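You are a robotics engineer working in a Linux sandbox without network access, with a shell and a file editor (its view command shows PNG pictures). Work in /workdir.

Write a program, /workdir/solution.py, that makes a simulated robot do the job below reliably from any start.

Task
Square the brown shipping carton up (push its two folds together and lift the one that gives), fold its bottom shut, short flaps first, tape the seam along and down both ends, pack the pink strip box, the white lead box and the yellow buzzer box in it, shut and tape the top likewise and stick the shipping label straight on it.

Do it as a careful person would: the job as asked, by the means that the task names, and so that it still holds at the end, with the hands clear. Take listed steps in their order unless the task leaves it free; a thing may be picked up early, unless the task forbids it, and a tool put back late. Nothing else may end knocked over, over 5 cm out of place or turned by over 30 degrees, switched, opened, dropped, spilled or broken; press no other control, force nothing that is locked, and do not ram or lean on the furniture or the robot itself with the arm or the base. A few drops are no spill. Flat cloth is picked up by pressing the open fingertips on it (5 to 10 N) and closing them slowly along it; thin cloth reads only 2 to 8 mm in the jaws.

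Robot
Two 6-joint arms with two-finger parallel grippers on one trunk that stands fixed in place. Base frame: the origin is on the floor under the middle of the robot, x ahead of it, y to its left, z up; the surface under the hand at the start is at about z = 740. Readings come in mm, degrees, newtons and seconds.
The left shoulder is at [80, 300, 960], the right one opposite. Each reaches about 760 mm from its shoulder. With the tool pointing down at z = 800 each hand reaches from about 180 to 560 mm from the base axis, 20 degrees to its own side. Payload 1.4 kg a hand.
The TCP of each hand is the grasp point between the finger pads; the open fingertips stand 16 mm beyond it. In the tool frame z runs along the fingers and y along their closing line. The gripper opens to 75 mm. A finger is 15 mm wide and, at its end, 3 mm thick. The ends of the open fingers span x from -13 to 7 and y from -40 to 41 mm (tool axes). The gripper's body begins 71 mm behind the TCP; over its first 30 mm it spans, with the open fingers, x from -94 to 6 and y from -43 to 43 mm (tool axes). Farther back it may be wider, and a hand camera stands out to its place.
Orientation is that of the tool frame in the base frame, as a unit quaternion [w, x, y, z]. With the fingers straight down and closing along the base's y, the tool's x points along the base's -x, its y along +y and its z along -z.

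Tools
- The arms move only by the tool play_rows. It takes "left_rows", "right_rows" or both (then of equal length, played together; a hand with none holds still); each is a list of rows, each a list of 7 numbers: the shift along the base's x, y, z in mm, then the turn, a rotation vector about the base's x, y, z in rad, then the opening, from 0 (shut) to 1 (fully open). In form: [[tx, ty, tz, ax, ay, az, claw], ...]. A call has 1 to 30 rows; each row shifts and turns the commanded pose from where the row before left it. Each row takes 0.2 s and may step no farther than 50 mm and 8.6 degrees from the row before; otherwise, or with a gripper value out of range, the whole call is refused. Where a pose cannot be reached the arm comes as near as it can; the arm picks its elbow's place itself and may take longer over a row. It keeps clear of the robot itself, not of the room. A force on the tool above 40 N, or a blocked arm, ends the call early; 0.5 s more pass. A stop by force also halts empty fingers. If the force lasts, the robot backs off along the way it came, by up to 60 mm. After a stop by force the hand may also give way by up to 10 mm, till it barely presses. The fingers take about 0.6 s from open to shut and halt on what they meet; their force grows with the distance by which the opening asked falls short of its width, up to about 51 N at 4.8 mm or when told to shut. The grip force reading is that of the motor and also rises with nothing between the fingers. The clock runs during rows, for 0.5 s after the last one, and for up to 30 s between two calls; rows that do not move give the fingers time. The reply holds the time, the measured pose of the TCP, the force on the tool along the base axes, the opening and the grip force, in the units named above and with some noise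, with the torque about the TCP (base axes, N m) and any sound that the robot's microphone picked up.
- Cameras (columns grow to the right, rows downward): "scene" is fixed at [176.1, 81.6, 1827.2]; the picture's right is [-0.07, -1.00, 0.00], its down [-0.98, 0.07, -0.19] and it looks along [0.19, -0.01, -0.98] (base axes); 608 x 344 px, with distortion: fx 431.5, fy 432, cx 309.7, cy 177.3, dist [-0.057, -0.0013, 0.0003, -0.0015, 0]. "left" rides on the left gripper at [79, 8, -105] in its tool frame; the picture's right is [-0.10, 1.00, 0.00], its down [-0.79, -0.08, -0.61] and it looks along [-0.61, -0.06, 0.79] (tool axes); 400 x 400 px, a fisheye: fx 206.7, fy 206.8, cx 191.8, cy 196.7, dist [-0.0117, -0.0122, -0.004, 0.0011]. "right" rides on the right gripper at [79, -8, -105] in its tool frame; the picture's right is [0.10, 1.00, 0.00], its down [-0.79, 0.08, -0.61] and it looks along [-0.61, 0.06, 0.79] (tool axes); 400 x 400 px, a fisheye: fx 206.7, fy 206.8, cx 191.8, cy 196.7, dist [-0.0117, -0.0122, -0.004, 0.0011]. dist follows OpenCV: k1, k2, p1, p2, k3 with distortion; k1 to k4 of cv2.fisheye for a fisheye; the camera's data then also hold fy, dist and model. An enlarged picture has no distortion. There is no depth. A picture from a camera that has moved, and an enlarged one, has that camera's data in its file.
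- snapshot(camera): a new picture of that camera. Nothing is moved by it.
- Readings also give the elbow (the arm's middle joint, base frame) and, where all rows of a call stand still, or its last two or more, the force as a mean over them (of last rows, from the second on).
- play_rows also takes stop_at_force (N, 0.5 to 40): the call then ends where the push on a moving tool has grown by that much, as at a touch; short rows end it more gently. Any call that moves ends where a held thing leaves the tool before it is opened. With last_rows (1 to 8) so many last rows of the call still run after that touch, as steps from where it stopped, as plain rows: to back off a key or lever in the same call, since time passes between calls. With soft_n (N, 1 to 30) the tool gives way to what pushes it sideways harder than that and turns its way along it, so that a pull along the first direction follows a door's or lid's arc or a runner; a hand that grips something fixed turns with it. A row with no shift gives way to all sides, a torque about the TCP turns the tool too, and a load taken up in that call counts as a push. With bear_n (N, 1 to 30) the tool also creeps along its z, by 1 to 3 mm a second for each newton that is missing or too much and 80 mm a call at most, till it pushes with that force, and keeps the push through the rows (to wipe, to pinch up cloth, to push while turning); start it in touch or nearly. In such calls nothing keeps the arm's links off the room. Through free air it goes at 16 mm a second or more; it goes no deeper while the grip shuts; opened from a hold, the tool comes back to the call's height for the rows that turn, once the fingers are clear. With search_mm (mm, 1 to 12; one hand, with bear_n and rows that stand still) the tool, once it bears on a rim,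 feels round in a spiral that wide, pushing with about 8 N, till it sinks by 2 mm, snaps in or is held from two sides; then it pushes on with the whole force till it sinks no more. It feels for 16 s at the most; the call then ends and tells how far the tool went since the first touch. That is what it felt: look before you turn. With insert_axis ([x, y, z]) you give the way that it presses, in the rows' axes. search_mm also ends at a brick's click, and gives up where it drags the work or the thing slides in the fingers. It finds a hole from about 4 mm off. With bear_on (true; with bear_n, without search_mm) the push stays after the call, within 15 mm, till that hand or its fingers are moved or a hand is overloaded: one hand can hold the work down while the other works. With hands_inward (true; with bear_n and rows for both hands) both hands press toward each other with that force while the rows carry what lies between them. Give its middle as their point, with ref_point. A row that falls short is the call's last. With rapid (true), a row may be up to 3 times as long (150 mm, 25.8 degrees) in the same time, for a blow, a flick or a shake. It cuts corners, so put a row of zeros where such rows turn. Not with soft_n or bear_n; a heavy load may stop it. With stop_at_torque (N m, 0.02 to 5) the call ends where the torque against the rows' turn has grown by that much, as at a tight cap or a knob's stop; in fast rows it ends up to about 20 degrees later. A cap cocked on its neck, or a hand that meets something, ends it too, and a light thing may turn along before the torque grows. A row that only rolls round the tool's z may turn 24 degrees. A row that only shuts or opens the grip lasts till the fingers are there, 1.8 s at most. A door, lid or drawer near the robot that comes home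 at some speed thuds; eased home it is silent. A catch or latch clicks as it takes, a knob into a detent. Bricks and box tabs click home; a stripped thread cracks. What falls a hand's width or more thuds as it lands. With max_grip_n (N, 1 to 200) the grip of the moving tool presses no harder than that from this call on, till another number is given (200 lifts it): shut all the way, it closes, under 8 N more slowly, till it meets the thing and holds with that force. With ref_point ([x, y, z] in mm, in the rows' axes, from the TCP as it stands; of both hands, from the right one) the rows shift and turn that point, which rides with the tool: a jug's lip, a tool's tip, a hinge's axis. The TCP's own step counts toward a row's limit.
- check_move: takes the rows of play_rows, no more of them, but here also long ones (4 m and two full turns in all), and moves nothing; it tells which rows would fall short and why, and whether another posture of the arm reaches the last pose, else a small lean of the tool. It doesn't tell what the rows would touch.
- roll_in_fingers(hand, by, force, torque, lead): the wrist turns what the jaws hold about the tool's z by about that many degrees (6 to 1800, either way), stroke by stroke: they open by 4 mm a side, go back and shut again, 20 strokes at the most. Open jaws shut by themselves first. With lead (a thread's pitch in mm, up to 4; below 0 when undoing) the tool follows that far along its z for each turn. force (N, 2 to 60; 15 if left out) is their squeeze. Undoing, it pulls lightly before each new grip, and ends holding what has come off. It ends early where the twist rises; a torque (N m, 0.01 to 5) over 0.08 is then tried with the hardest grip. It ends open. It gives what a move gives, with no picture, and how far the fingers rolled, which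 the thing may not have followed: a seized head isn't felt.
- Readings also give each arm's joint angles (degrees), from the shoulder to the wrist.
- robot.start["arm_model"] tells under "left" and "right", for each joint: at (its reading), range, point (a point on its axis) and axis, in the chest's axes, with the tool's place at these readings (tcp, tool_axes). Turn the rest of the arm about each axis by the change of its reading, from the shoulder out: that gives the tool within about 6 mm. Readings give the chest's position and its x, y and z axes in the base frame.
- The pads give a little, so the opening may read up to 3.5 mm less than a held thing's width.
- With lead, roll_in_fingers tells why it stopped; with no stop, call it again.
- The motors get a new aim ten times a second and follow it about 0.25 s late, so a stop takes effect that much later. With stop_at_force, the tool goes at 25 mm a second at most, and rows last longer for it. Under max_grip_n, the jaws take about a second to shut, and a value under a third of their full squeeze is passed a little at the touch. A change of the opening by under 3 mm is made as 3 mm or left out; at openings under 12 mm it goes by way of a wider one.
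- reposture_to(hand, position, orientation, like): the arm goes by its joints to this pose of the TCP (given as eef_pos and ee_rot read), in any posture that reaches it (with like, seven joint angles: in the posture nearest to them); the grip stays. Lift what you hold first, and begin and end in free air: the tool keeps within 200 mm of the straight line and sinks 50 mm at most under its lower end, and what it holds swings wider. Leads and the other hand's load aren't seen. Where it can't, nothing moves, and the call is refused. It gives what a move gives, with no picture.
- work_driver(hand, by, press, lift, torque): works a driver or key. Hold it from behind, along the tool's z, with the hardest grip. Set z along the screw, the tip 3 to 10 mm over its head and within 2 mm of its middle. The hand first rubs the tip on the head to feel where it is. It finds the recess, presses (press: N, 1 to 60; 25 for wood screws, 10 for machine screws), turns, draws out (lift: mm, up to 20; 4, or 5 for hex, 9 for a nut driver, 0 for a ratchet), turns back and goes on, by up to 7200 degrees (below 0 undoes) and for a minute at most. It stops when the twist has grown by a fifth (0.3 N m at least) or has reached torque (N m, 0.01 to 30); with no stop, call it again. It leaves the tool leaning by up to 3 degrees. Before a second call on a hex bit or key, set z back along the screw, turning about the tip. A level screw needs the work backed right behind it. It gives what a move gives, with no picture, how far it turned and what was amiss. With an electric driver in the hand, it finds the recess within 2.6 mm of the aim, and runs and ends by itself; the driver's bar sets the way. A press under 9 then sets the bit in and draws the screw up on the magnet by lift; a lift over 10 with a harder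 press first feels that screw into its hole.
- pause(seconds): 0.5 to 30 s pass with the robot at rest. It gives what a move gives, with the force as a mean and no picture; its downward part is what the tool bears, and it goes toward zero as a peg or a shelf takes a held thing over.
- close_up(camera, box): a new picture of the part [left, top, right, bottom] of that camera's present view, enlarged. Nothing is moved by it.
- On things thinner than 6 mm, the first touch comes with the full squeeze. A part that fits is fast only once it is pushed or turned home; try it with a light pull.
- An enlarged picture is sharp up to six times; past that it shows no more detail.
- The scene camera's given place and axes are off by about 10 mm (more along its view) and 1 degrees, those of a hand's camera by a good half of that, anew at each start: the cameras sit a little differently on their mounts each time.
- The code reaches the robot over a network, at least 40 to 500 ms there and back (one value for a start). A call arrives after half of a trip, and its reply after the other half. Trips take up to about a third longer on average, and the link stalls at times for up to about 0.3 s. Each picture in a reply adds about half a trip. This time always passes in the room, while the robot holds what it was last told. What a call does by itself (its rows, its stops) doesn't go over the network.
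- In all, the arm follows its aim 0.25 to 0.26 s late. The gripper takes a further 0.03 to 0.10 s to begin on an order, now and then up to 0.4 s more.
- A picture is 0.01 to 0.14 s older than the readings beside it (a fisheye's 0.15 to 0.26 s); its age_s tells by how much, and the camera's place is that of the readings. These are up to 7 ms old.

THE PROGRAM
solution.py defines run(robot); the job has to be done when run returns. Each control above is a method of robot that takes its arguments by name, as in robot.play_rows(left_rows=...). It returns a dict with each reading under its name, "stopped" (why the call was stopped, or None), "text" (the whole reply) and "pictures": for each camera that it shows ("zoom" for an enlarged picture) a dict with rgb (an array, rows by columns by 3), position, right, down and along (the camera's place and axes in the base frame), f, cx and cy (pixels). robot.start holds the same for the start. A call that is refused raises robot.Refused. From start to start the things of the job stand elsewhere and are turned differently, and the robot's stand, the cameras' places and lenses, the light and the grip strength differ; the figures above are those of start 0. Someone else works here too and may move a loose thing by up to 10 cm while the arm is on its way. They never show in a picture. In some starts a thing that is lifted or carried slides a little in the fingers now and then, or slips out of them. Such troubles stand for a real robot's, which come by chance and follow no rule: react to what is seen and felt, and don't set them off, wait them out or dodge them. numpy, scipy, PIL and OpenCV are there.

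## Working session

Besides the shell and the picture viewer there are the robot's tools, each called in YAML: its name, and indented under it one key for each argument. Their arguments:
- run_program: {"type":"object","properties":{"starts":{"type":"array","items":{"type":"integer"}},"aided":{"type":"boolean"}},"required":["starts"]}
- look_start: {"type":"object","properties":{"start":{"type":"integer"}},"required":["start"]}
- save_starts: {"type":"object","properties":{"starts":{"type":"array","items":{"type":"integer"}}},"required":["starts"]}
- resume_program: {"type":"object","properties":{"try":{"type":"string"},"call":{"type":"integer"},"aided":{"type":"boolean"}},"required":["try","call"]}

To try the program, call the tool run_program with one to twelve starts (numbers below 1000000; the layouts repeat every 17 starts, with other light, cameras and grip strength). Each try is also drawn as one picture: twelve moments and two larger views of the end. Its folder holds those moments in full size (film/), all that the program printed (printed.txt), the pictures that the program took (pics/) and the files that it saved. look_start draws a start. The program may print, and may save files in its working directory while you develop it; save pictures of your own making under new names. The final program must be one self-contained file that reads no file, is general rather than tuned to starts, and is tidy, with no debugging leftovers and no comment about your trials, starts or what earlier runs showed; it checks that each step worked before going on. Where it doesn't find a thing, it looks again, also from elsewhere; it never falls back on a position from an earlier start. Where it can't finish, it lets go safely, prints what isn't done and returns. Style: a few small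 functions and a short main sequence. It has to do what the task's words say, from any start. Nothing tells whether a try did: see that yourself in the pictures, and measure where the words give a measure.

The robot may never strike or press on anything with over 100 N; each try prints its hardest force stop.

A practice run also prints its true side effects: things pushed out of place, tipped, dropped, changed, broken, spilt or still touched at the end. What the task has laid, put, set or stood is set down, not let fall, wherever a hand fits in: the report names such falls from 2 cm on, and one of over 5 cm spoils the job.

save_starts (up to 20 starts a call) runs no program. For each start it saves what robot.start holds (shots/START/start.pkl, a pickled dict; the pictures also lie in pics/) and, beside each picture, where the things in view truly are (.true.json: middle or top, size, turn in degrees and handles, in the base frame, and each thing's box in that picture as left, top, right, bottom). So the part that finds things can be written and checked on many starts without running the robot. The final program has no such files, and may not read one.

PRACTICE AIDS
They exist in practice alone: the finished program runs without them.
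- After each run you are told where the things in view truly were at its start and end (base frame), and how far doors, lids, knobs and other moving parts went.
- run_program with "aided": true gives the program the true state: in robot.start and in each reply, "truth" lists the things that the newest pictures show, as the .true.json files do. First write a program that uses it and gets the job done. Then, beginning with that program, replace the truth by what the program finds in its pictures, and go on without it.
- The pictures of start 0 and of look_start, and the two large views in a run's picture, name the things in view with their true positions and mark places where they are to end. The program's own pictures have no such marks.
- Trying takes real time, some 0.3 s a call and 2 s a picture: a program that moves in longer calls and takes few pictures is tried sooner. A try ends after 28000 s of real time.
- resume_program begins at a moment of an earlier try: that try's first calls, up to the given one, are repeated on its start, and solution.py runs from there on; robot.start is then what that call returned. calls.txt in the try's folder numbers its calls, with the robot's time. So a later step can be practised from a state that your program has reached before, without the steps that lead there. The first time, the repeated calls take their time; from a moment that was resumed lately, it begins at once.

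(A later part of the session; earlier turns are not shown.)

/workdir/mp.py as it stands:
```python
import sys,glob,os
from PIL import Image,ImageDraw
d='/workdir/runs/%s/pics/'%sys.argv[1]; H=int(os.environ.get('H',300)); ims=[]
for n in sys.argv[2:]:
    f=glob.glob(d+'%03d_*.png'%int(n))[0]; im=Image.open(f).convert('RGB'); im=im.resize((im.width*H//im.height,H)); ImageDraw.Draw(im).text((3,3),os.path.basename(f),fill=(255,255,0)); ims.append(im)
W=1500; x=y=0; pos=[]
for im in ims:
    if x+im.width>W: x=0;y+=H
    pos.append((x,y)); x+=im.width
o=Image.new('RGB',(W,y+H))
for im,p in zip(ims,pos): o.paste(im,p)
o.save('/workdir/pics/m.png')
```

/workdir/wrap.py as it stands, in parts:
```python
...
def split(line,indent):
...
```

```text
truly, at the start (base frame, mm): brown shipping carton middle [473.0, 3.0, 742.0], turned -68.0 degrees; pink strip box middle [478.0, 205.0, 758.0], turned -170.0 degrees; brown shipping carton inside top [432.0, -14.0, 818.0], turned -68.0 degrees; white lead box middle [465.0, 385.0, 759.0], turned 92.0 degrees; yellow buzzer box middle [602.0, 216.0, 757.0], turned -68.0 degrees; shipping label middle [712.0, -279.0, 815.0], turned -95.0 degrees; brown shipping carton left bottom flap middle [381.0, 3.0, 748.0], turned to 0.0 degrees (shut 90.0, open 0.0); brown shipping carton front bottom flap middle [391.0, -30.0, 742.0], turned to 0.0 degrees (shut 90.0, open 0.0); brown shipping carton back bottom flap middle [449.0, -169.0, 751.0], turned to 0.0 degrees (shut 90.0, open 0.0); brown shipping carton left wall middle [460.0, 36.0, 748.0], turned to 2.0 degrees (shut 90.0, open 0.0); brown shipping carton left top flap middle [538.0, 68.0, 748.0], turned to 0.0 degrees (shut 90.0, open 0.0); brown shipping carton back wall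 middle [531.0, -135.0, 751.0], turned to 178.0 degrees (shut 90.0, open 0.0); brown shipping carton front top flap middle [555.0, 37.0, 742.0], turned to 0.0 degrees (shut 90.0, open 0.0); brown shipping carton back top flap middle [613.0, -101.0, 751.0], turned to 0.0 degrees (shut 90.0, open 0.0)
truly, at the end (base frame, mm): brown shipping carton middle [510.0, 11.0, 792.0], turned -84.0 degrees; shipping label middle [408.0, -1.0, 845.0], turned 4.0 degrees; brown shipping carton right top flap middle [440.0, -74.0, 839.0], turned to 89.7 degrees (shut 90.0, open 0.0); brown shipping carton right wall middle [445.0, -111.0, 792.0], turned to 87.4 degrees (shut 90.0, open 0.0); brown shipping carton left top flap middle [428.0, 73.0, 839.0], turned to 89.7 degrees (shut 90.0, open 0.0); brown shipping carton left wall middle [422.0, 111.0, 792.0], turned to 87.4 degrees (shut 90.0, open 0.0); red tape gun middle [552.0, -469.0, 769.0], turned 8.0 degrees; brown shipping carton back top flap middle [396.0, -7.0, 843.0], turned to 90.0 degrees (shut 90.0, open 0.0); brown shipping carton back wall middle [358.0, -11.0, 792.0], turned to 92.6 degrees (shut 90.0, open 0.0); brown shipping carton front top flap middle [472.0, 7.0, 843.0], turned to 90.0 degrees (shut 90.0, open 0.0)
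truly, parts that move: brown shipping carton left bottom flap turns from 90 (shut) to 0 (open) degrees: 0 at the start, 0 to 122.6 on the way, 89.7 at the end; brown shipping carton front bottom flap turns from 90 (shut) to 0 (open) degrees: 0 at the start, -1.5 to 90.3 on the way, 90 at the end; brown shipping carton back bottom flap turns from 90 (shut) to 0 (open) degrees: 0 at the start, -7 to 90.3 on the way, 90 at the end; brown shipping carton left wall turns from 90 (shut) to 0 (open) degrees: 2 at the start, 2 to 118.6 on the way, 87.4 at the end; brown shipping carton left top flap turns from 90 (shut) to 0 (open) degrees: 0 at the start, -1.6 to 124.8 on the way, 89.7 at the end; brown shipping carton back wall turns from 90 (shut) to 0 (open) degrees: 178 at the start, 61.4 to 178 on the way, 92.6 at the end; brown shipping carton front top flap turns from 90 (shut) to 0 (open) degrees: 0 at the start, -7.8 to 90.3 on the way, 90 at the end; brown shipping carton back top flap turns from 90 (shut) to 0 (open) degrees: 0 at the start, -2.5 to 90.3 on the way, 90 at the end

start 4118: the program ran to its end; ended at 1836 s after 1184 calls; force stops 0; side effects: none; picture: runs/156_start4118/film.png
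truly, at the start (base frame, mm): brown shipping carton middle [352.0, -39.0, 742.0], turned -93.0 degrees; pink strip box middle [332.0, 260.0, 758.0], turned -99.0 degrees; brown shipping carton inside top [307.0, -36.0, 818.0], turned -93.0 degrees; white lead box middle [472.0, 308.0, 759.0], turned -8.0 degrees; yellow buzzer box middle [512.0, 147.0, 757.0], turned 146.0 degrees; shipping label middle [500.0, -328.0, 815.0], turned -99.0 degrees; brown shipping carton back wall middle [343.0, -189.0, 751.0], turned to 178.0 degrees (shut 90.0, open 0.0); brown shipping carton back bottom flap middle [254.0, -184.0, 751.0], turned to 0.0 degrees (shut 90.0, open 0.0); brown shipping carton front bottom flap middle [263.0, -34.0, 742.0], turned to 0.0 degrees (shut 90.0, open 0.0); brown shipping carton left wall middle [354.0, -4.0, 748.0], turned to 2.0 degrees (shut 90.0, open 0.0); brown shipping carton left bottom flap middle [269.0, 1.0, 748.0], turned to 0.0 degrees (shut 90.0, open 0.0); brown shipping carton back top flap middle [432.0, -194.0, 751.0], turned to 0.0 degrees (shut 90.0, open 0.0); brown shipping carton front top flap middle [440.0, -44.0, 742.0], turned to 0.0 degrees (shut 90.0, open 0.0); brown shipping carton left top flap middle [438.0, -9.0, 748.0], turned to 0.0 degrees (shut 90.0, open 0.0); label feeder middle [525.0, -332.0, 777.0], turned -99.0 degrees
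truly, at the end (base frame, mm): brown shipping carton middle [492.0, 4.0, 792.0], turned -89.0 degrees; shipping label middle [388.0, 6.0, 845.0], turned 0.0 degrees; label feeder middle [525.0, -332.0, 777.0], turned -99.0 degrees; brown shipping carton right top flap middle [415.0, -75.0, 839.0], turned to 89.7 degrees (shut 90.0, open 0.0); brown shipping carton right wall middle [418.0, -113.0, 792.0], turned to 87.4 degrees (shut 90.0, open 0.0); brown shipping carton left top flap middle [415.0, 73.0, 839.0], turned to 89.7 degrees (shut 90.0, open 0.0); brown shipping carton left wall middle [413.0, 111.0, 792.0], turned to 87.4 degrees (shut 90.0, open 0.0); red tape gun middle [539.0, -468.0, 769.0], turned 4.0 degrees; brown shipping carton back top flap middle [377.0, -5.0, 843.0], turned to 90.0 degrees (shut 90.0, open 0.0); brown shipping carton back wall middle [339.0, -6.0, 792.0], turned to 92.6 degrees (shut 90.0, open 0.0); brown shipping carton front top flap middle [454.0, 3.0, 843.0], turned to 90.0 degrees (shut 90.0, open 0.0)
truly, parts that move: brown shipping carton back wall turns from 90 (shut) to 0 (open) degrees: 178 at the start, 64.6 to 178 on the way, 92.6 at the end; brown shipping carton back bottom flap turns from 90 (shut) to 0 (open) degrees: 0 at the start, -7 to 90.3 on the way, 90 at the end; brown shipping carton front bottom flap turns from 90 (shut) to 0 (open) degrees: 0 at the start, -2.2 to 90.3 on the way, 90 at the end; brown shipping carton left wall turns from 90 (shut) to 0 (open) degrees: 2 at the start, 2 to 115.4 on the way, 87.4 at the end; brown shipping carton left bottom flap turns from 90 (shut) to 0 (open) degrees: 0 at the start, 0 to 117.5 on the way, 89.7 at the end; brown shipping carton back top flap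 turns from 90 (shut) to 0 (open) degrees: 0 at the start, -3 to 90.3 on the way, 90 at the end; brown shipping carton front top flap turns from 90 (shut) to 0 (open) degrees: 0 at the start, -7.7 to 90.3 on the way, 90 at the end; brown shipping carton left top flap turns from 90 (shut) to 0 (open) degrees: 0 at the start, -1.3 to 127.3 on the way, 89.7 at the end

start 4119: the program ran to its end; ended at 1589 s after 1159 calls; force stops 0; side effects: none; picture: runs/156_start4119/film.png
truly, at the start (base frame, mm): pink strip box middle [435.0, 65.0, 758.0], turned 8.0 degrees; brown shipping carton inside top [352.0, -106.0, 818.0], turned -99.0 degrees; white lead box middle [459.0, 279.0, 759.0], turned 76.0 degrees; yellow buzzer box middle [647.0, 211.0, 757.0], turned -174.0 degrees; shipping label middle [565.0, -440.0, 815.0], turned -95.0 degrees; brown shipping carton left bottom flap middle [317.0, -65.0, 748.0], turned to 0.0 degrees (shut 90.0, open 0.0); brown shipping carton back bottom flap middle [285.0, -248.0, 751.0], turned to 0.0 degrees (shut 90.0, open 0.0); brown shipping carton front bottom flap middle [308.0, -99.0, 742.0], turned to 0.0 degrees (shut 90.0, open 0.0); brown shipping carton back wall middle [373.0, -261.0, 751.0], turned to 178.0 degrees (shut 90.0, open 0.0); brown shipping carton left wall middle [401.0, -78.0, 748.0], turned to 2.0 degrees (shut 90.0, open 0.0); brown shipping carton back top flap middle [461.0, -274.0, 751.0], turned to 0.0 degrees (shut 90.0, open 0.0); brown shipping carton front top flap middle [484.0, -126.0, 742.0], turned to 0.0 degrees (shut 90.0, open 0.0); brown shipping carton left top flap middle [485.0, -91.0, 748.0], turned to 0.0 degrees (shut 90.0, open 0.0)
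truly, at the end (base frame, mm): brown shipping carton middle [501.0, 7.0, 792.0], turned -87.0 degrees; shipping label middle [392.0, -1.0, 845.0], turned 4.0 degrees; brown shipping carton right top flap middle [427.0, -75.0, 839.0], turned to 89.7 degrees (shut 90.0, open 0.0); brown shipping carton right wall middle [431.0, -113.0, 792.0], turned to 87.4 degrees (shut 90.0, open 0.0); brown shipping carton left top flap middle [422.0, 73.0, 839.0], turned to 89.7 degrees (shut 90.0, open 0.0); brown shipping carton left wall middle [418.0, 111.0, 792.0], turned to 87.4 degrees (shut 90.0, open 0.0); label feeder middle [591.0, -442.0, 777.0], turned -95.0 degrees; brown shipping carton back top flap middle [386.0, -6.0, 843.0], turned to 90.0 degrees (shut 90.0, open 0.0); brown shipping carton back wall middle [348.0, -8.0, 792.0], turned to 92.6 degrees (shut 90.0, open 0.0); brown shipping carton front top flap middle [463.0, 5.0, 843.0], turned to 90.0 degrees (shut 90.0, open 0.0)
truly, parts that move: brown shipping carton left bottom flap turns from 90 (shut) to 0 (open) degrees: 0 at the start, 0 to 123.5 on the way, 89.7 at the end; brown shipping carton back bottom flap turns from 90 (shut) to 0 (open) degrees: 0 at the start, -7.2 to 90.3 on the way, 90 at the end; brown shipping carton front bottom flap turns from 90 (shut) to 0 (open) degrees: 0 at the start, -2 to 90.3 on the way, 90 at the end; brown shipping carton back wall turns from 90 (shut) to 0 (open) degrees: 178 at the start, 61.2 to 178 on the way, 92.6 at the end; brown shipping carton left wall turns from 90 (shut) to 0 (open) degrees: 2 at the start, 2 to 118.8 on the way, 87.4 at the end; brown shipping carton back top flap turns from 90 (shut) to 0 (open) degrees: 0 at the start, -2.5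 to 90.3 on the way, 90 at the end; brown shipping carton front top flap turns from 90 (shut) to 0 (open) degrees: 0 at the start, -7.4 to 90.3 on the way, 90 at the end; brown shipping carton left top flap turns from 90 (shut) to 0 (open) degrees: 0 at the start, -1.5 to 127.9 on the way, 89.7 at the end

start 4120: the program ran to its end; ended at 1334 s after 1152 calls; force stops 0; side effects: none; picture: runs/156_start4120/film.png
truly, at the start (base frame, mm): pink strip box middle [410.0, 195.0, 758.0], turned -4.0 degrees; brown shipping carton inside top [455.0, 20.0, 818.0], turned -102.0 degrees; white lead box middle [444.0, 337.0, 759.0], turned -58.0 degrees; yellow buzzer box middle [650.0, 171.0, 757.0], turned -48.0 degrees; shipping label middle [605.0, -350.0, 815.0], turned -90.0 degrees; brown shipping carton back bottom flap middle [380.0, -117.0, 751.0], turned to 0.0 degrees (shut 90.0, open 0.0); brown shipping carton back wall middle [467.0, -136.0, 751.0], turned to 178.0 degrees (shut 90.0, open 0.0); brown shipping carton front bottom flap middle [411.0, 30.0, 742.0], turned to 0.0 degrees (shut 90.0, open 0.0); brown shipping carton left bottom flap middle [422.0, 63.0, 748.0], turned to 0.0 degrees (shut 90.0, open 0.0); brown shipping carton back top flap middle [554.0, -154.0, 751.0], turned to 0.0 degrees (shut 90.0, open 0.0); brown shipping carton left wall middle [505.0, 45.0, 748.0], turned to 2.0 degrees (shut 90.0, open 0.0); brown shipping carton front top flap middle [585.0, -7.0, 742.0], turned to 0.0 degrees (shut 90.0, open 0.0); brown shipping carton left top flap middle [589.0, 28.0, 748.0], turned to 0.0 degrees (shut 90.0, open 0.0); label feeder middle [631.0, -350.0, 777.0], turned -90.0 degrees
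truly, at the end (base frame, mm): brown shipping carton middle [483.0, 34.0, 792.0], turned -87.0 degrees; shipping label middle [373.0, 21.0, 845.0], turned 2.0 degrees; brown shipping carton left top flap middle [405.0, 101.0, 839.0], turned to 89.7 degrees (shut 90.0, open 0.0); brown shipping carton left wall middle [401.0, 139.0, 792.0], turned to 87.4 degrees (shut 90.0, open 0.0); red tape gun middle [496.0, -481.0, 769.0], turned 10.0 degrees; brown shipping carton right top flap middle [409.0, -46.0, 839.0], turned to 89.7 degrees (shut 90.0, open 0.0); brown shipping carton right wall middle [412.0, -84.0, 792.0], turned to 87.4 degrees (shut 90.0, open 0.0); brown shipping carton back top flap middle [368.0, 22.0, 843.0], turned to 90.0 degrees (shut 90.0, open 0.0); label feeder middle [631.0, -350.0, 777.0], turned -90.0 degrees; brown shipping carton front top flap middle [445.0, 32.0, 843.0], turned to 90.0 degrees (shut 90.0, open 0.0); brown shipping carton back wall middle [330.0, 20.0, 792.0], turned to 92.6 degrees (shut 90.0, open 0.0)
truly, parts that move: brown shipping carton back bottom flap turns from 90 (shut) to 0 (open) degrees: 0 at the start, -7.5 to 90.3 on the way, 90 at the end; brown shipping carton back wall turns from 90 (shut) to 0 (open) degrees: 178 at the start, 57 to 178 on the way, 92.6 at the end; brown shipping carton front bottom flap turns from 90 (shut) to 0 (open) degrees: 0 at the start, -2.2 to 90.3 on the way, 90 at the end; brown shipping carton left bottom flap turns from 90 (shut) to 0 (open) degrees: 0 at the start, 0 to 107.4 on the way, 89.7 at the end; brown shipping carton back top flap turns from 90 (shut) to 0 (open) degrees: 0 at the start, -1.7 to 90.3 on the way, 90 at the end; brown shipping carton left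 wall turns from 90 (shut) to 0 (open) degrees: 2 at the start, 2 to 123 on the way, 87.4 at the end; brown shipping carton front top flap turns from 90 (shut) to 0 (open) degrees: 0 at the start, -7.7 to 90.3 on the way, 90 at the end; brown shipping carton left top flap turns from 90 (shut) to 0 (open) degrees: 0 at the start, -2.3 to 121.6 on the way, 89.7 at the end

start 4121: the program ran to its end; ended at 1610 s after 1156 calls; force stops 0; side effects: none; picture: runs/156_start4121/film.png
truly, at the start (base frame, mm): brown shipping carton middle [300.0, 84.0, 742.0], turned -70.0 degrees; pink strip box middle [428.0, 331.0, 758.0], turned -49.0 degrees; brown shipping carton inside top [259.0, 68.0, 818.0], turned -70.0 degrees; white lead box middle [260.0, 283.0, 759.0], turned -154.0 degrees; yellow buzzer box middle [570.0, -63.0, 757.0], turned -151.0 degrees; shipping label middle [524.0, -335.0, 815.0], turned -85.0 degrees; brown shipping carton left top flap middle [368.0, 146.0, 748.0], turned to 0.0 degrees (shut 90.0, open 0.0); brown shipping carton front top flap middle [384.0, 114.0, 742.0], turned to 0.0 degrees (shut 90.0, open 0.0); red tape gun middle [381.0, -492.0, 769.0], turned 3.0 degrees; brown shipping carton left wall middle [288.0, 116.0, 748.0], turned to 2.0 degrees (shut 90.0, open 0.0); brown shipping carton left bottom flap middle [209.0, 87.0, 748.0], turned to 0.0 degrees (shut 90.0, open 0.0); brown shipping carton front bottom flap middle [217.0, 53.0, 742.0], turned to 0.0 degrees (shut 90.0, open 0.0); label feeder middle [550.0, -333.0, 777.0], turned -85.0 degrees; brown shipping carton back top flap middle [436.0, -26.0, 751.0], turned to 0.0 degrees (shut 90.0, open 0.0); brown shipping carton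 back wall middle [353.0, -57.0, 751.0], turned to 178.0 degrees (shut 90.0, open 0.0); brown shipping carton right top flap middle [444.0, -60.0, 744.0], turned to -0.0 degrees (shut 90.0, open 0.0)
truly, at the end (base frame, mm): brown shipping carton middle [484.0, 17.0, 792.0], turned -90.0 degrees; shipping label middle [374.0, 16.0, 845.0], turned -1.0 degrees; red tape gun middle [379.0, -491.0, 769.0], turned 3.0 degrees; brown shipping carton left top flap middle [409.0, 88.0, 839.0], turned to 89.7 degrees (shut 90.0, open 0.0); brown shipping carton left wall middle [408.0, 126.0, 792.0], turned to 87.5 degrees (shut 90.0, open 0.0); label feeder middle [550.0, -333.0, 777.0], turned -85.0 degrees; brown shipping carton right top flap middle [405.0, -59.0, 839.0], turned to 89.7 degrees (shut 90.0, open 0.0); brown shipping carton right wall middle [406.0, -97.0, 792.0], turned to 87.5 degrees (shut 90.0, open 0.0); brown shipping carton back top flap middle [368.0, 12.0, 843.0], turned to 90.0 degrees (shut 90.0, open 0.0); brown shipping carton front top flap middle [446.0, 17.0, 843.0], turned to 90.0 degrees (shut 90.0, open 0.0); brown shipping carton back wall middle [330.0, 12.0, 792.0], turned to 92.5 degrees (shut 90.0, open 0.0)
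truly, parts that move: brown shipping carton left top flap turns from 90 (shut) to 0 (open) degrees: 0 at the start, 0 to 125.8 on the way, 89.7 at the end; brown shipping carton front top flap turns from 90 (shut) to 0 (open) degrees: 0 at the start, -7.5 to 90.3 on the way, 90 at the end; brown shipping carton left wall turns from 90 (shut) to 0 (open) degrees: 2 at the start, 2 to 118.4 on the way, 87.5 at the end; brown shipping carton left bottom flap turns from 90 (shut) to 0 (open) degrees: 0 at the start, 0 to 121.2 on the way, 89.7 at the end; brown shipping carton front bottom flap turns from 90 (shut) to 0 (open) degrees: 0 at the start, -1.9 to 90.3 on the way, 90 at the end; brown shipping carton back top flap turns from 90 (shut) to 0 (open) degrees: 0 at the start, -3.2 to 90.3 on the way, 90 at the end; brown shipping carton back wall turns from 90 (shut) to 0 (open) degrees: 178 at the start, 61.6 to 178 on the way, 92.5 at the end; brown shipping carton right top flap turns from 90 (shut) to 0 (open) degrees: -0 at the start, -0 to 124.2 on the way, 89.7 at the end

start 4122: the program ran to its end; ended at 1310 s after 1128 calls; force stops 0; side effects: none; picture: runs/156_start4122/film.png
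truly, at the start (base frame, mm): pink strip box middle [443.0, 120.0, 758.0], turned -47.0 degrees; brown shipping carton inside top [451.0, -77.0, 818.0], turned -121.0 degrees; white lead box middle [483.0, 330.0, 759.0], turned 63.0 degrees; yellow buzzer box middle [647.0, 233.0, 757.0], turned 43.0 degrees; shipping label middle [688.0, -386.0, 815.0], turned -82.0 degrees; brown shipping carton back bottom flap middle [337.0, -183.0, 751.0], turned to 0.0 degrees (shut 90.0, open 0.0); brown shipping carton right bottom flap middle [322.0, -216.0, 744.0], turned to -0.0 degrees (shut 90.0, open 0.0); brown shipping carton back wall middle [413.0, -228.0, 751.0], turned to 178.0 degrees (shut 90.0, open 0.0); brown shipping carton front bottom flap middle [413.0, -54.0, 742.0], turned to 0.0 degrees (shut 90.0, open 0.0); brown shipping carton left bottom flap middle [434.0, -26.0, 748.0], turned to 0.0 degrees (shut 90.0, open 0.0); brown shipping carton left wall middle [507.0, -69.0, 748.0], turned to 2.0 degrees (shut 90.0, open 0.0); brown shipping carton back top flap middle [490.0, -274.0, 751.0], turned to 0.0 degrees (shut 90.0, open 0.0); brown shipping carton left top flap middle [581.0, -112.0, 748.0], turned to 0.0 degrees (shut 90.0, open 0.0); red tape gun middle [483.0, -482.0, 769.0], turned 0.0 degrees
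truly, at the end (base frame, mm): brown shipping carton middle [490.0, 25.0, 792.0], turned -89.0 degrees; shipping label middle [385.0, 25.0, 845.0], turned 1.0 degrees; brown shipping carton left top flap middle [413.0, 94.0, 839.0], turned to 89.7 degrees (shut 90.0, open 0.0); brown shipping carton left wall middle [411.0, 132.0, 792.0], turned to 87.4 degrees (shut 90.0, open 0.0); red tape gun middle [480.0, -484.0, 769.0], turned -1.0 degrees; brown shipping carton right top flap middle [414.0, -54.0, 839.0], turned to 89.7 degrees (shut 90.0, open 0.0); brown shipping carton right wall middle [416.0, -92.0, 792.0], turned to 87.4 degrees (shut 90.0, open 0.0); brown shipping carton back top flap middle [375.0, 16.0, 843.0], turned to 90.0 degrees (shut 90.0, open 0.0); brown shipping carton front top flap middle [452.0, 24.0, 843.0], turned to 90.0 degrees (shut 90.0, open 0.0); brown shipping carton back wall middle [337.0, 15.0, 792.0], turned to 92.6 degrees (shut 90.0, open 0.0)
truly, parts that move: brown shipping carton back bottom flap turns from 90 (shut) to 0 (open) degrees: 0 at the start, -7.4 to 90.3 on the way, 90 at the end; brown shipping carton right bottom flap turns from 90 (shut) to 0 (open) degrees: -0 at the start, -0.6 to 125.8 on the way, 89.7 at the end; brown shipping carton back wall turns from 90 (shut) to 0 (open) degrees: 178 at the start, 61.7 to 178 on the way, 92.6 at the end; brown shipping carton front bottom flap turns from 90 (shut) to 0 (open) degrees: 0 at the start, -1.9 to 90.3 on the way, 90 at the end; brown shipping carton left bottom flap turns from 90 (shut) to 0 (open) degrees: 0 at the start, 0 to 107.9 on the way, 89.7 at the end; brown shipping carton left wall turns from 90 (shut) to 0 (open) degrees: 2 at the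 start, 2 to 118.3 on the way, 87.4 at the end; brown shipping carton back top flap turns from 90 (shut) to 0 (open) degrees: 0 at the start, -3.5 to 90.3 on the way, 90 at the end; brown shipping carton left top flap turns from 90 (shut) to 0 (open) degrees: 0 at the start, -0.3 to 126.9 on the way, 89.7 at the end

start 4123: the program ran to its end; ended at 1427 s after 1070 calls; force stops 0; side effects: none; picture: runs/156_start4123/film.png
truly, at the start (base frame, mm): brown shipping carton middle [339.0, -27.0, 742.0], turned -94.0 degrees; pink strip box middle [303.0, 176.0, 758.0], turned -9.0 degrees; brown shipping carton inside top [295.0, -24.0, 818.0], turned -94.0 degrees; white lead box middle [240.0, 327.0, 759.0], turned -108.0 degrees; yellow buzzer box middle [400.0, 366.0, 757.0], turned 80.0 degrees; shipping label middle [544.0, -361.0, 815.0], turned -96.0 degrees; brown shipping carton left bottom flap middle [257.0, 14.0, 748.0], turned to 0.0 degrees (shut 90.0, open 0.0); brown shipping carton front bottom flap middle [251.0, -21.0, 742.0], turned to 0.0 degrees (shut 90.0, open 0.0); brown shipping carton left wall middle [342.0, 8.0, 748.0], turned to 2.0 degrees (shut 90.0, open 0.0); brown shipping carton back bottom flap middle [241.0, -171.0, 751.0], turned to 0.0 degrees (shut 90.0, open 0.0); brown shipping carton back wall middle [329.0, -177.0, 751.0], turned to 178.0 degrees (shut 90.0, open 0.0); brown shipping carton right bottom flap middle [242.0, -206.0, 744.0], turned to -0.0 degrees (shut 90.0, open 0.0); brown shipping carton left top flap middle [427.0, 2.0, 748.0], turned to 0.0 degrees (shut 90.0, open 0.0); brown shipping carton front top flap middle [428.0, -33.0, 742.0], turned to 0.0 degrees (shut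 90.0, open 0.0); brown shipping carton right wall middle [327.0, -212.0, 744.0], turned to 2.0 degrees (shut 90.0, open 0.0); brown shipping carton back top flap middle [418.0, -183.0, 751.0], turned to 0.0 degrees (shut 90.0, open 0.0)
truly, at the end (base frame, mm): brown shipping carton middle [450.0, 12.0, 792.0], turned -84.0 degrees; shipping label middle [345.0, -5.0, 845.0], turned 4.0 degrees; red tape gun middle [331.0, -490.0, 769.0], turned 24.0 degrees; brown shipping carton left top flap middle [367.0, 74.0, 839.0], turned to 89.7 degrees (shut 90.0, open 0.0); brown shipping carton left wall middle [362.0, 112.0, 792.0], turned to 87.5 degrees (shut 90.0, open 0.0); brown shipping carton right top flap middle [380.0, -73.0, 839.0], turned to 89.7 degrees (shut 90.0, open 0.0); brown shipping carton right wall middle [385.0, -111.0, 792.0], turned to 87.5 degrees (shut 90.0, open 0.0); label feeder middle [570.0, -364.0, 777.0], turned -96.0 degrees; brown shipping carton front top flap middle [412.0, 8.0, 843.0], turned to 90.0 degrees (shut 90.0, open 0.0); brown shipping carton back top flap middle [336.0, -7.0, 843.0], turned to 90.0 degrees (shut 90.0, open 0.0); brown shipping carton back wall middle [298.0, -11.0, 792.0], turned to 92.5 degrees (shut 90.0, open 0.0)
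truly, parts that move: brown shipping carton left bottom flap turns from 90 (shut) to 0 (open) degrees: 0 at the start, 0 to 96.4 on the way, 89.7 at the end; brown shipping carton front bottom flap turns from 90 (shut) to 0 (open) degrees: 0 at the start, -2.2 to 90.3 on the way, 90 at the end; brown shipping carton left wall turns from 90 (shut) to 0 (open) degrees: 2 at the start, 2 to 122.8 on the way, 87.5 at the end; brown shipping carton back bottom flap turns from 90 (shut) to 0 (open) degrees: 0 at the start, -2.2 to 90.3 on the way, 90 at the end; brown shipping carton back wall turns from 90 (shut) to 0 (open) degrees: 178 at the start, 57.2 to 178 on the way, 92.5 at the end; brown shipping carton right bottom flap turns from 90 (shut) to 0 (open) degrees: -0 at the start, -1.8 to 124.2 on the way, 89.7 at the end; brown shipping carton left top flap turns from 90 (shut) to 0 (open) degrees: 0 at the start, -1.3 to 127.1 on the way, 89.7 at the end; brown shipping carton front top flap turns from 90 (shut) to 0 (open) degrees: 0 at the start, -7.3 to 90.3 on the way, 90 at the end

start 4124: the program ran to its end; ended at 1027 s after 849 calls; force stops 0; side effects: none; picture: runs/156_start4124/film.png
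truly, at the start (base frame, mm): pink strip box middle [524.0, 225.0, 758.0], turned -31.0 degrees; brown shipping carton inside top [401.0, -2.0, 818.0], turned -76.0 degrees; white lead box middle [431.0, 377.0, 759.0], turned -73.0 degrees; yellow buzzer box middle [580.0, 341.0, 757.0], turned -178.0 degrees; shipping label middle [695.0, -282.0, 815.0], turned -94.0 degrees; brown shipping carton front bottom flap middle [358.0, -12.0, 742.0], turned to 0.0 degrees (shut 90.0, open 0.0); brown shipping carton left bottom flap middle [354.0, 23.0, 748.0], turned to 0.0 degrees (shut 90.0, open 0.0); brown shipping carton back bottom flap middle [394.0, -158.0, 751.0], turned to 0.0 degrees (shut 90.0, open 0.0); brown shipping carton left wall middle [436.0, 43.0, 748.0], turned to 2.0 degrees (shut 90.0, open 0.0); brown shipping carton back wall middle [480.0, -137.0, 751.0], turned to 178.0 degrees (shut 90.0, open 0.0); brown shipping carton left top flap middle [519.0, 63.0, 748.0], turned to 0.0 degrees (shut 90.0, open 0.0); brown shipping carton back top flap middle [566.0, -116.0, 751.0], turned to 0.0 degrees (shut 90.0, open 0.0)
truly, at the end (base frame, mm): brown shipping carton middle [333.0, -144.0, 866.0], turned -47.0 degrees; pink strip box middle [505.0, 443.0, 758.0], turned -42.0 degrees; brown shipping carton inside top [389.0, -92.0, 911.0], turned -47.0 degrees; white lead box middle [431.0, 377.0, 759.0], turned -73.0 degrees; yellow buzzer box middle [580.0, 341.0, 757.0], turned -178.0 degrees; shipping label middle [696.0, -283.0, 815.0], turned -94.0 degrees; brown shipping carton front bottom flap middle [361.0, -118.0, 917.0], turned to 90.2 degrees (shut 90.0, open 0.0); brown shipping carton right bottom flap middle [443.0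, -147.0, 913.0], turned to 89.9 degrees (shut 90.0, open 0.0); brown shipping carton right wall middle [468.0, -175.0, 866.0], turned to 87.4 degrees (shut 90.0, open 0.0); brown shipping carton back bottom flap middle [421.0, -70.0, 917.0], turned to 90.2 degrees (shut 90.0, open 0.0); brown shipping carton front top flap middle [333.0, -144.0, 778.0], turned to 0.4 degrees (shut 90.0, open 0.0); brown shipping carton left bottom flap middle [339.0, -41.0, 913.0], turned to 89.9 degrees (shut 90.0, open 0.0); brown shipping carton right top flap middle [465.0, -172.0, 782.0], turned to 6.1 degrees (shut 90.0, open 0.0); red tape gun middle [615.0, -351.0, 789.0], turned 150.0 degrees; brown shipping carton left wall middle [314.0, -12.0, 866.0], turned to 87.4 degrees (shut 90.0, open 0.0); brown shipping carton back wall middle [449.0, -44.0, 866.0], turned to 92.6 degrees (shut 90.0, open 0.0)
truly, parts that move: brown shipping carton front bottom flap turns from 90 (shut) to 0 (open) degrees: 0 at the start, -2.1 to 90.3 on the way, 90.2 at the end; brown shipping carton left bottom flap turns from 90 (shut) to 0 (open) degrees: 0 at the start, 0 to 116.5 on the way, 89.9 at the end; brown shipping carton back bottom flap turns from 90 (shut) to 0 (open) degrees: 0 at the start, -4 to 90.3 on the way, 90.2 at the end; brown shipping carton left wall turns from 90 (shut) to 0 (open) degrees: 2 at the start, 2 to 119.5 on the way, 87.4 at the end; brown shipping carton back wall turns from 90 (shut) to 0 (open) degrees: 178 at the start, 60.5 to 178 on the way, 92.6 at the end; brown shipping carton left top flap turns from 90 (shut) to 0 (open) degrees: 0 at the start, -1.4 to 0 on the way, -0.5 at the end; brown shipping carton back top flap turns from 90 (shut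) to 0 (open) degrees: 0 at the start, -2.1 to 1.9 on the way, 0.5 at the end; brown shipping carton right bottom flap turns from 90 (shut) to 0 (open) degrees: -0 at the start, -0.2 to 117 on the way, 89.9 at the end
Stopped, as something slipped out of the fingers. Not done: taping the bottom, turning the carton over, packing the boxes, folding the top's short flaps, folding the top's long flaps, taping the top, putting the tape gun back, sticking the label on, drawing the hands back.

start 4125: the program ran to its end; ended at 1673 s after 1115 calls; force stops 0; side effects: none; picture: runs/156_start4125/film.png
truly, at the start (base frame, mm): brown shipping carton middle [370.0, -5.0, 742.0], turned -90.0 degrees; pink strip box middle [435.0, 272.0, 758.0], turned 74.0 degrees; brown shipping carton inside top [325.0, -5.0, 818.0], turned -90.0 degrees; white lead box middle [253.0, 295.0, 759.0], turned 25.0 degrees; yellow buzzer box middle [550.0, 146.0, 757.0], turned 58.0 degrees; shipping label middle [505.0, -350.0, 815.0], turned -90.0 degrees; brown shipping carton back bottom flap middle [281.0, -155.0, 751.0], turned to 0.0 degrees (shut 90.0, open 0.0); brown shipping carton left wall middle [370.0, 30.0, 748.0], turned to 2.0 degrees (shut 90.0, open 0.0); brown shipping carton front bottom flap middle [281.0, -5.0, 742.0], turned to 0.0 degrees (shut 90.0, open 0.0); brown shipping carton left bottom flap middle [285.0, 30.0, 748.0], turned to 0.0 degrees (shut 90.0, open 0.0); brown shipping carton left top flap middle [455.0, 30.0, 748.0], turned to 0.0 degrees (shut 90.0, open 0.0); brown shipping carton back wall middle [370.0, -155.0, 751.0], turned to 178.0 degrees (shut 90.0, open 0.0); brown shipping carton front top flap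 middle [459.0, -5.0, 742.0], turned to 0.0 degrees (shut 90.0, open 0.0); brown shipping carton back top flap middle [459.0, -155.0, 751.0], turned to 0.0 degrees (shut 90.0, open 0.0); leaflet middle [719.0, -30.0, 873.0], turned -90.0 degrees; label feeder middle [531.0, -350.0, 777.0], turned -90.0 degrees
truly, at the end (base frame, mm): brown shipping carton middle [488.0, 10.0, 792.0], turned -93.0 degrees; shipping label middle [379.0, 12.0, 845.0], turned -2.0 degrees; red tape gun middle [386.0, -491.0, 769.0], turned 19.0 degrees; brown shipping carton left top flap middle [416.0, 83.0, 839.0], turned to 89.7 degrees (shut 90.0, open 0.0); label feeder middle [531.0, -350.0, 777.0], turned -90.0 degrees; brown shipping carton left wall middle [416.0, 121.0, 792.0], turned to 87.5 degrees (shut 90.0, open 0.0); brown shipping carton right top flap middle [407.0, -64.0, 839.0], turned to 89.7 degrees (shut 90.0, open 0.0); brown shipping carton right wall middle [407.0, -102.0, 792.0], turned to 87.5 degrees (shut 90.0, open 0.0); brown shipping carton back top flap middle [373.0, 8.0, 843.0], turned to 90.0 degrees (shut 90.0, open 0.0); brown shipping carton front top flap middle [450.0, 11.0, 843.0], turned to 90.0 degrees (shut 90.0, open 0.0); brown shipping carton back wall middle [335.0, 10.0, 792.0], turned to 92.5 degrees (shut 90.0, open 0.0)
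truly, parts that move: brown shipping carton back bottom flap turns from 90 (shut) to 0 (open) degrees: 0 at the start, -4 to 90.3 on the way, 90 at the end; brown shipping carton left wall turns from 90 (shut) to 0 (open) degrees: 2 at the start, 2 to 125.9 on the way, 87.5 at the end; brown shipping carton front bottom flap turns from 90 (shut) to 0 (open) degrees: 0 at the start, -1.6 to 90.3 on the way, 90 at the end; brown shipping carton left bottom flap turns from 90 (shut) to 0 (open) degrees: 0 at the start, 0 to 121.5 on the way, 89.7 at the end; brown shipping carton left top flap turns from 90 (shut) to 0 (open) degrees: 0 at the start, -1.3 to 122.2 on the way, 89.7 at the end; brown shipping carton back wall turns from 90 (shut) to 0 (open) degrees: 178 at the start, 54.1 to 178 on the way, 92.5 at the end; brown shipping carton front top flap turns from 90 (shut) to 0 (open) degrees: 0 at the start, -6.8 to 90.3 on the way, 90 at the end; brown shipping carton back top flap turns from 90 (shut) to 0 (open) degrees: 0 at the start, -1.6 to 90.3 on the way, 90 at the end
```

```bash
cd /workdir; cat runs/156_start*/printed.txt | cut -c1-100; python3 - <<'E'
import glob,cv2,numpy as np,os
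ims=[]
for d in sorted(glob.glob('runs/156_start*')):
    if '4124' in d: continue
    P=sorted(glob.glob(d+'/pics/*.png'),key=lambda f:int(os.path.basename(f).split('_')[0]))
    l=[f for f in P if 'left' in f][-1]; r=[f for f in P if 'right' in f][-1]
    im=np.ascontiguousarray(np.hstack([cv2.resize(cv2.imread(f)[20:220,80:320],(180,150),interpolation=cv2.INTER_AREA) for f in (l,r)])); cv2.putText(im,d[-4:],(4,18),0,0.6,(0,255,255),2); ims.append(im)
while len(ims)%4: ims.append(0*ims[0])
cv2.imwrite('pics/m2.png',np.vstack([np.hstack(ims[i:i+4]) for i in range(0,len(ims),4)]))
E
```

```text
Stopped, as something slipped out of the fingers. Not done: taping the bottom, turning the carton ov
```

View /workdir/pics/m2.png

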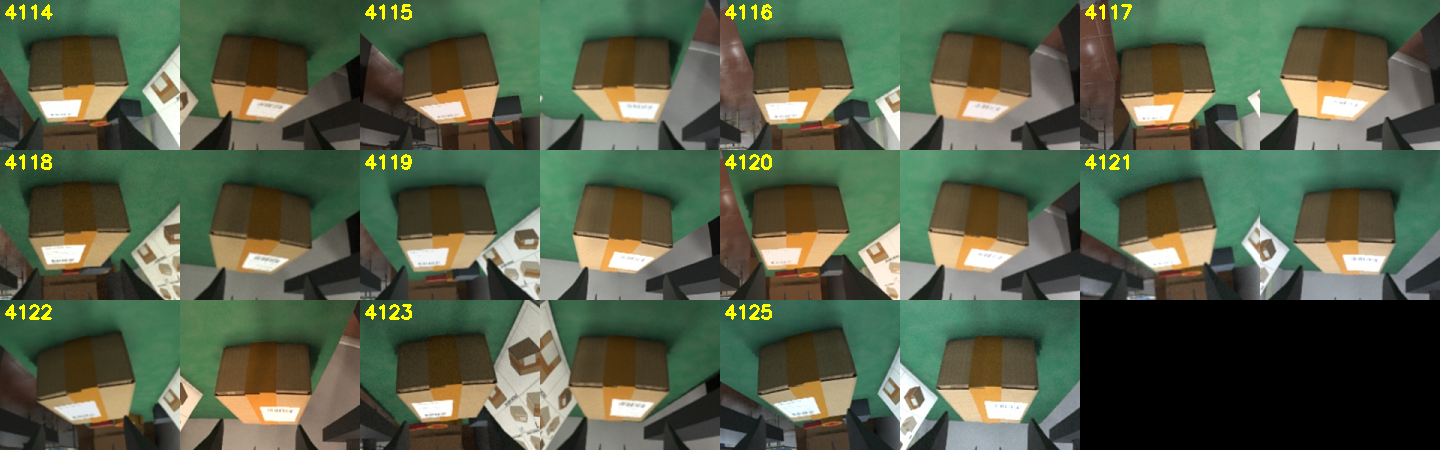

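View /workdir/runs/156_start4124/film.png

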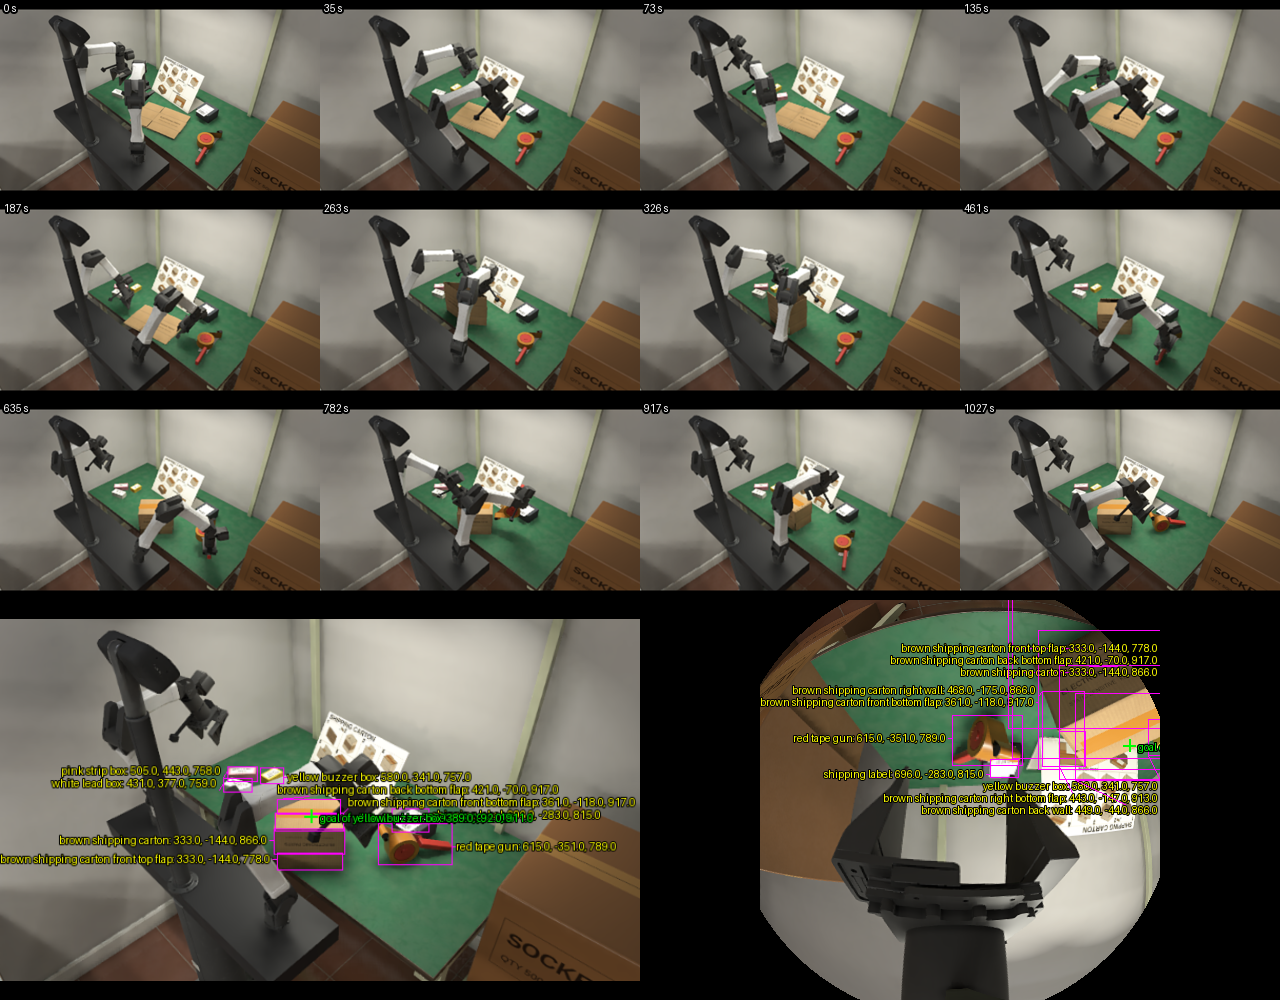

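```bash
cd /workdir && d=runs/156_start4124; ls $d/pics | grep png | awk -F_ '$1>430' | tr '\n' ' ' | sed 's/.png//g; s/_right/r/g; s/_left/l/g; s/_zoom/z/g; s/_scene/s/g'; echo; grep -v "play_rows$\|snapshot$\|pause$\|close_up$" $d/calls.txt | cut -c1-160 | tail
```

```text
437z 439r 456z 459r 463z 465r 479z 482l 488z 490l 493z 495r 501r 503r 505r 508r 510r 512r 514r 516r 518r 520r 522r 524r 528r 530r 532r 537r 539r 541r 543r 545r 547r 549r 551r 553r 555r 557r 565r 574z 576r 578z 580l 586z 588l 589r 598z 600l 601r 604z 606l 607r 608z 609l 610r 619z 621l 622r 623z 624r 625z 627z 628l 629z 630l 631z 632l 637z 639l 640r 649z 651l 652r 660z 662r 672z 674l 680z 682l 685z 687r 692r 694r 696r 698r 700r 702r 704r 706r 708r 710r 712r 714r 718r 720r 722r 726r 728r 731r 733r 735r 737r 739r 741r 743r 745r 747r 749r 755r 763z 765r 768z 770l 777z 779l 780r 788z 790l 791r 794z 796l 797r 798z 799l 800r 810z 812l 813r 814z 815r 816z 817z 818l 819z 820l 821z 822l 828z 830l 831r 841z 843l 844r 850z 853r 866z 868l 874z 876l 879z 881r 885r 887r 889r 891r 893r 
```

```bash
cd /workdir && H=270 python3 mp.py 156_start4124 604 606 607 600 601 794 796 797 790 791
```

```text
(no output)
```

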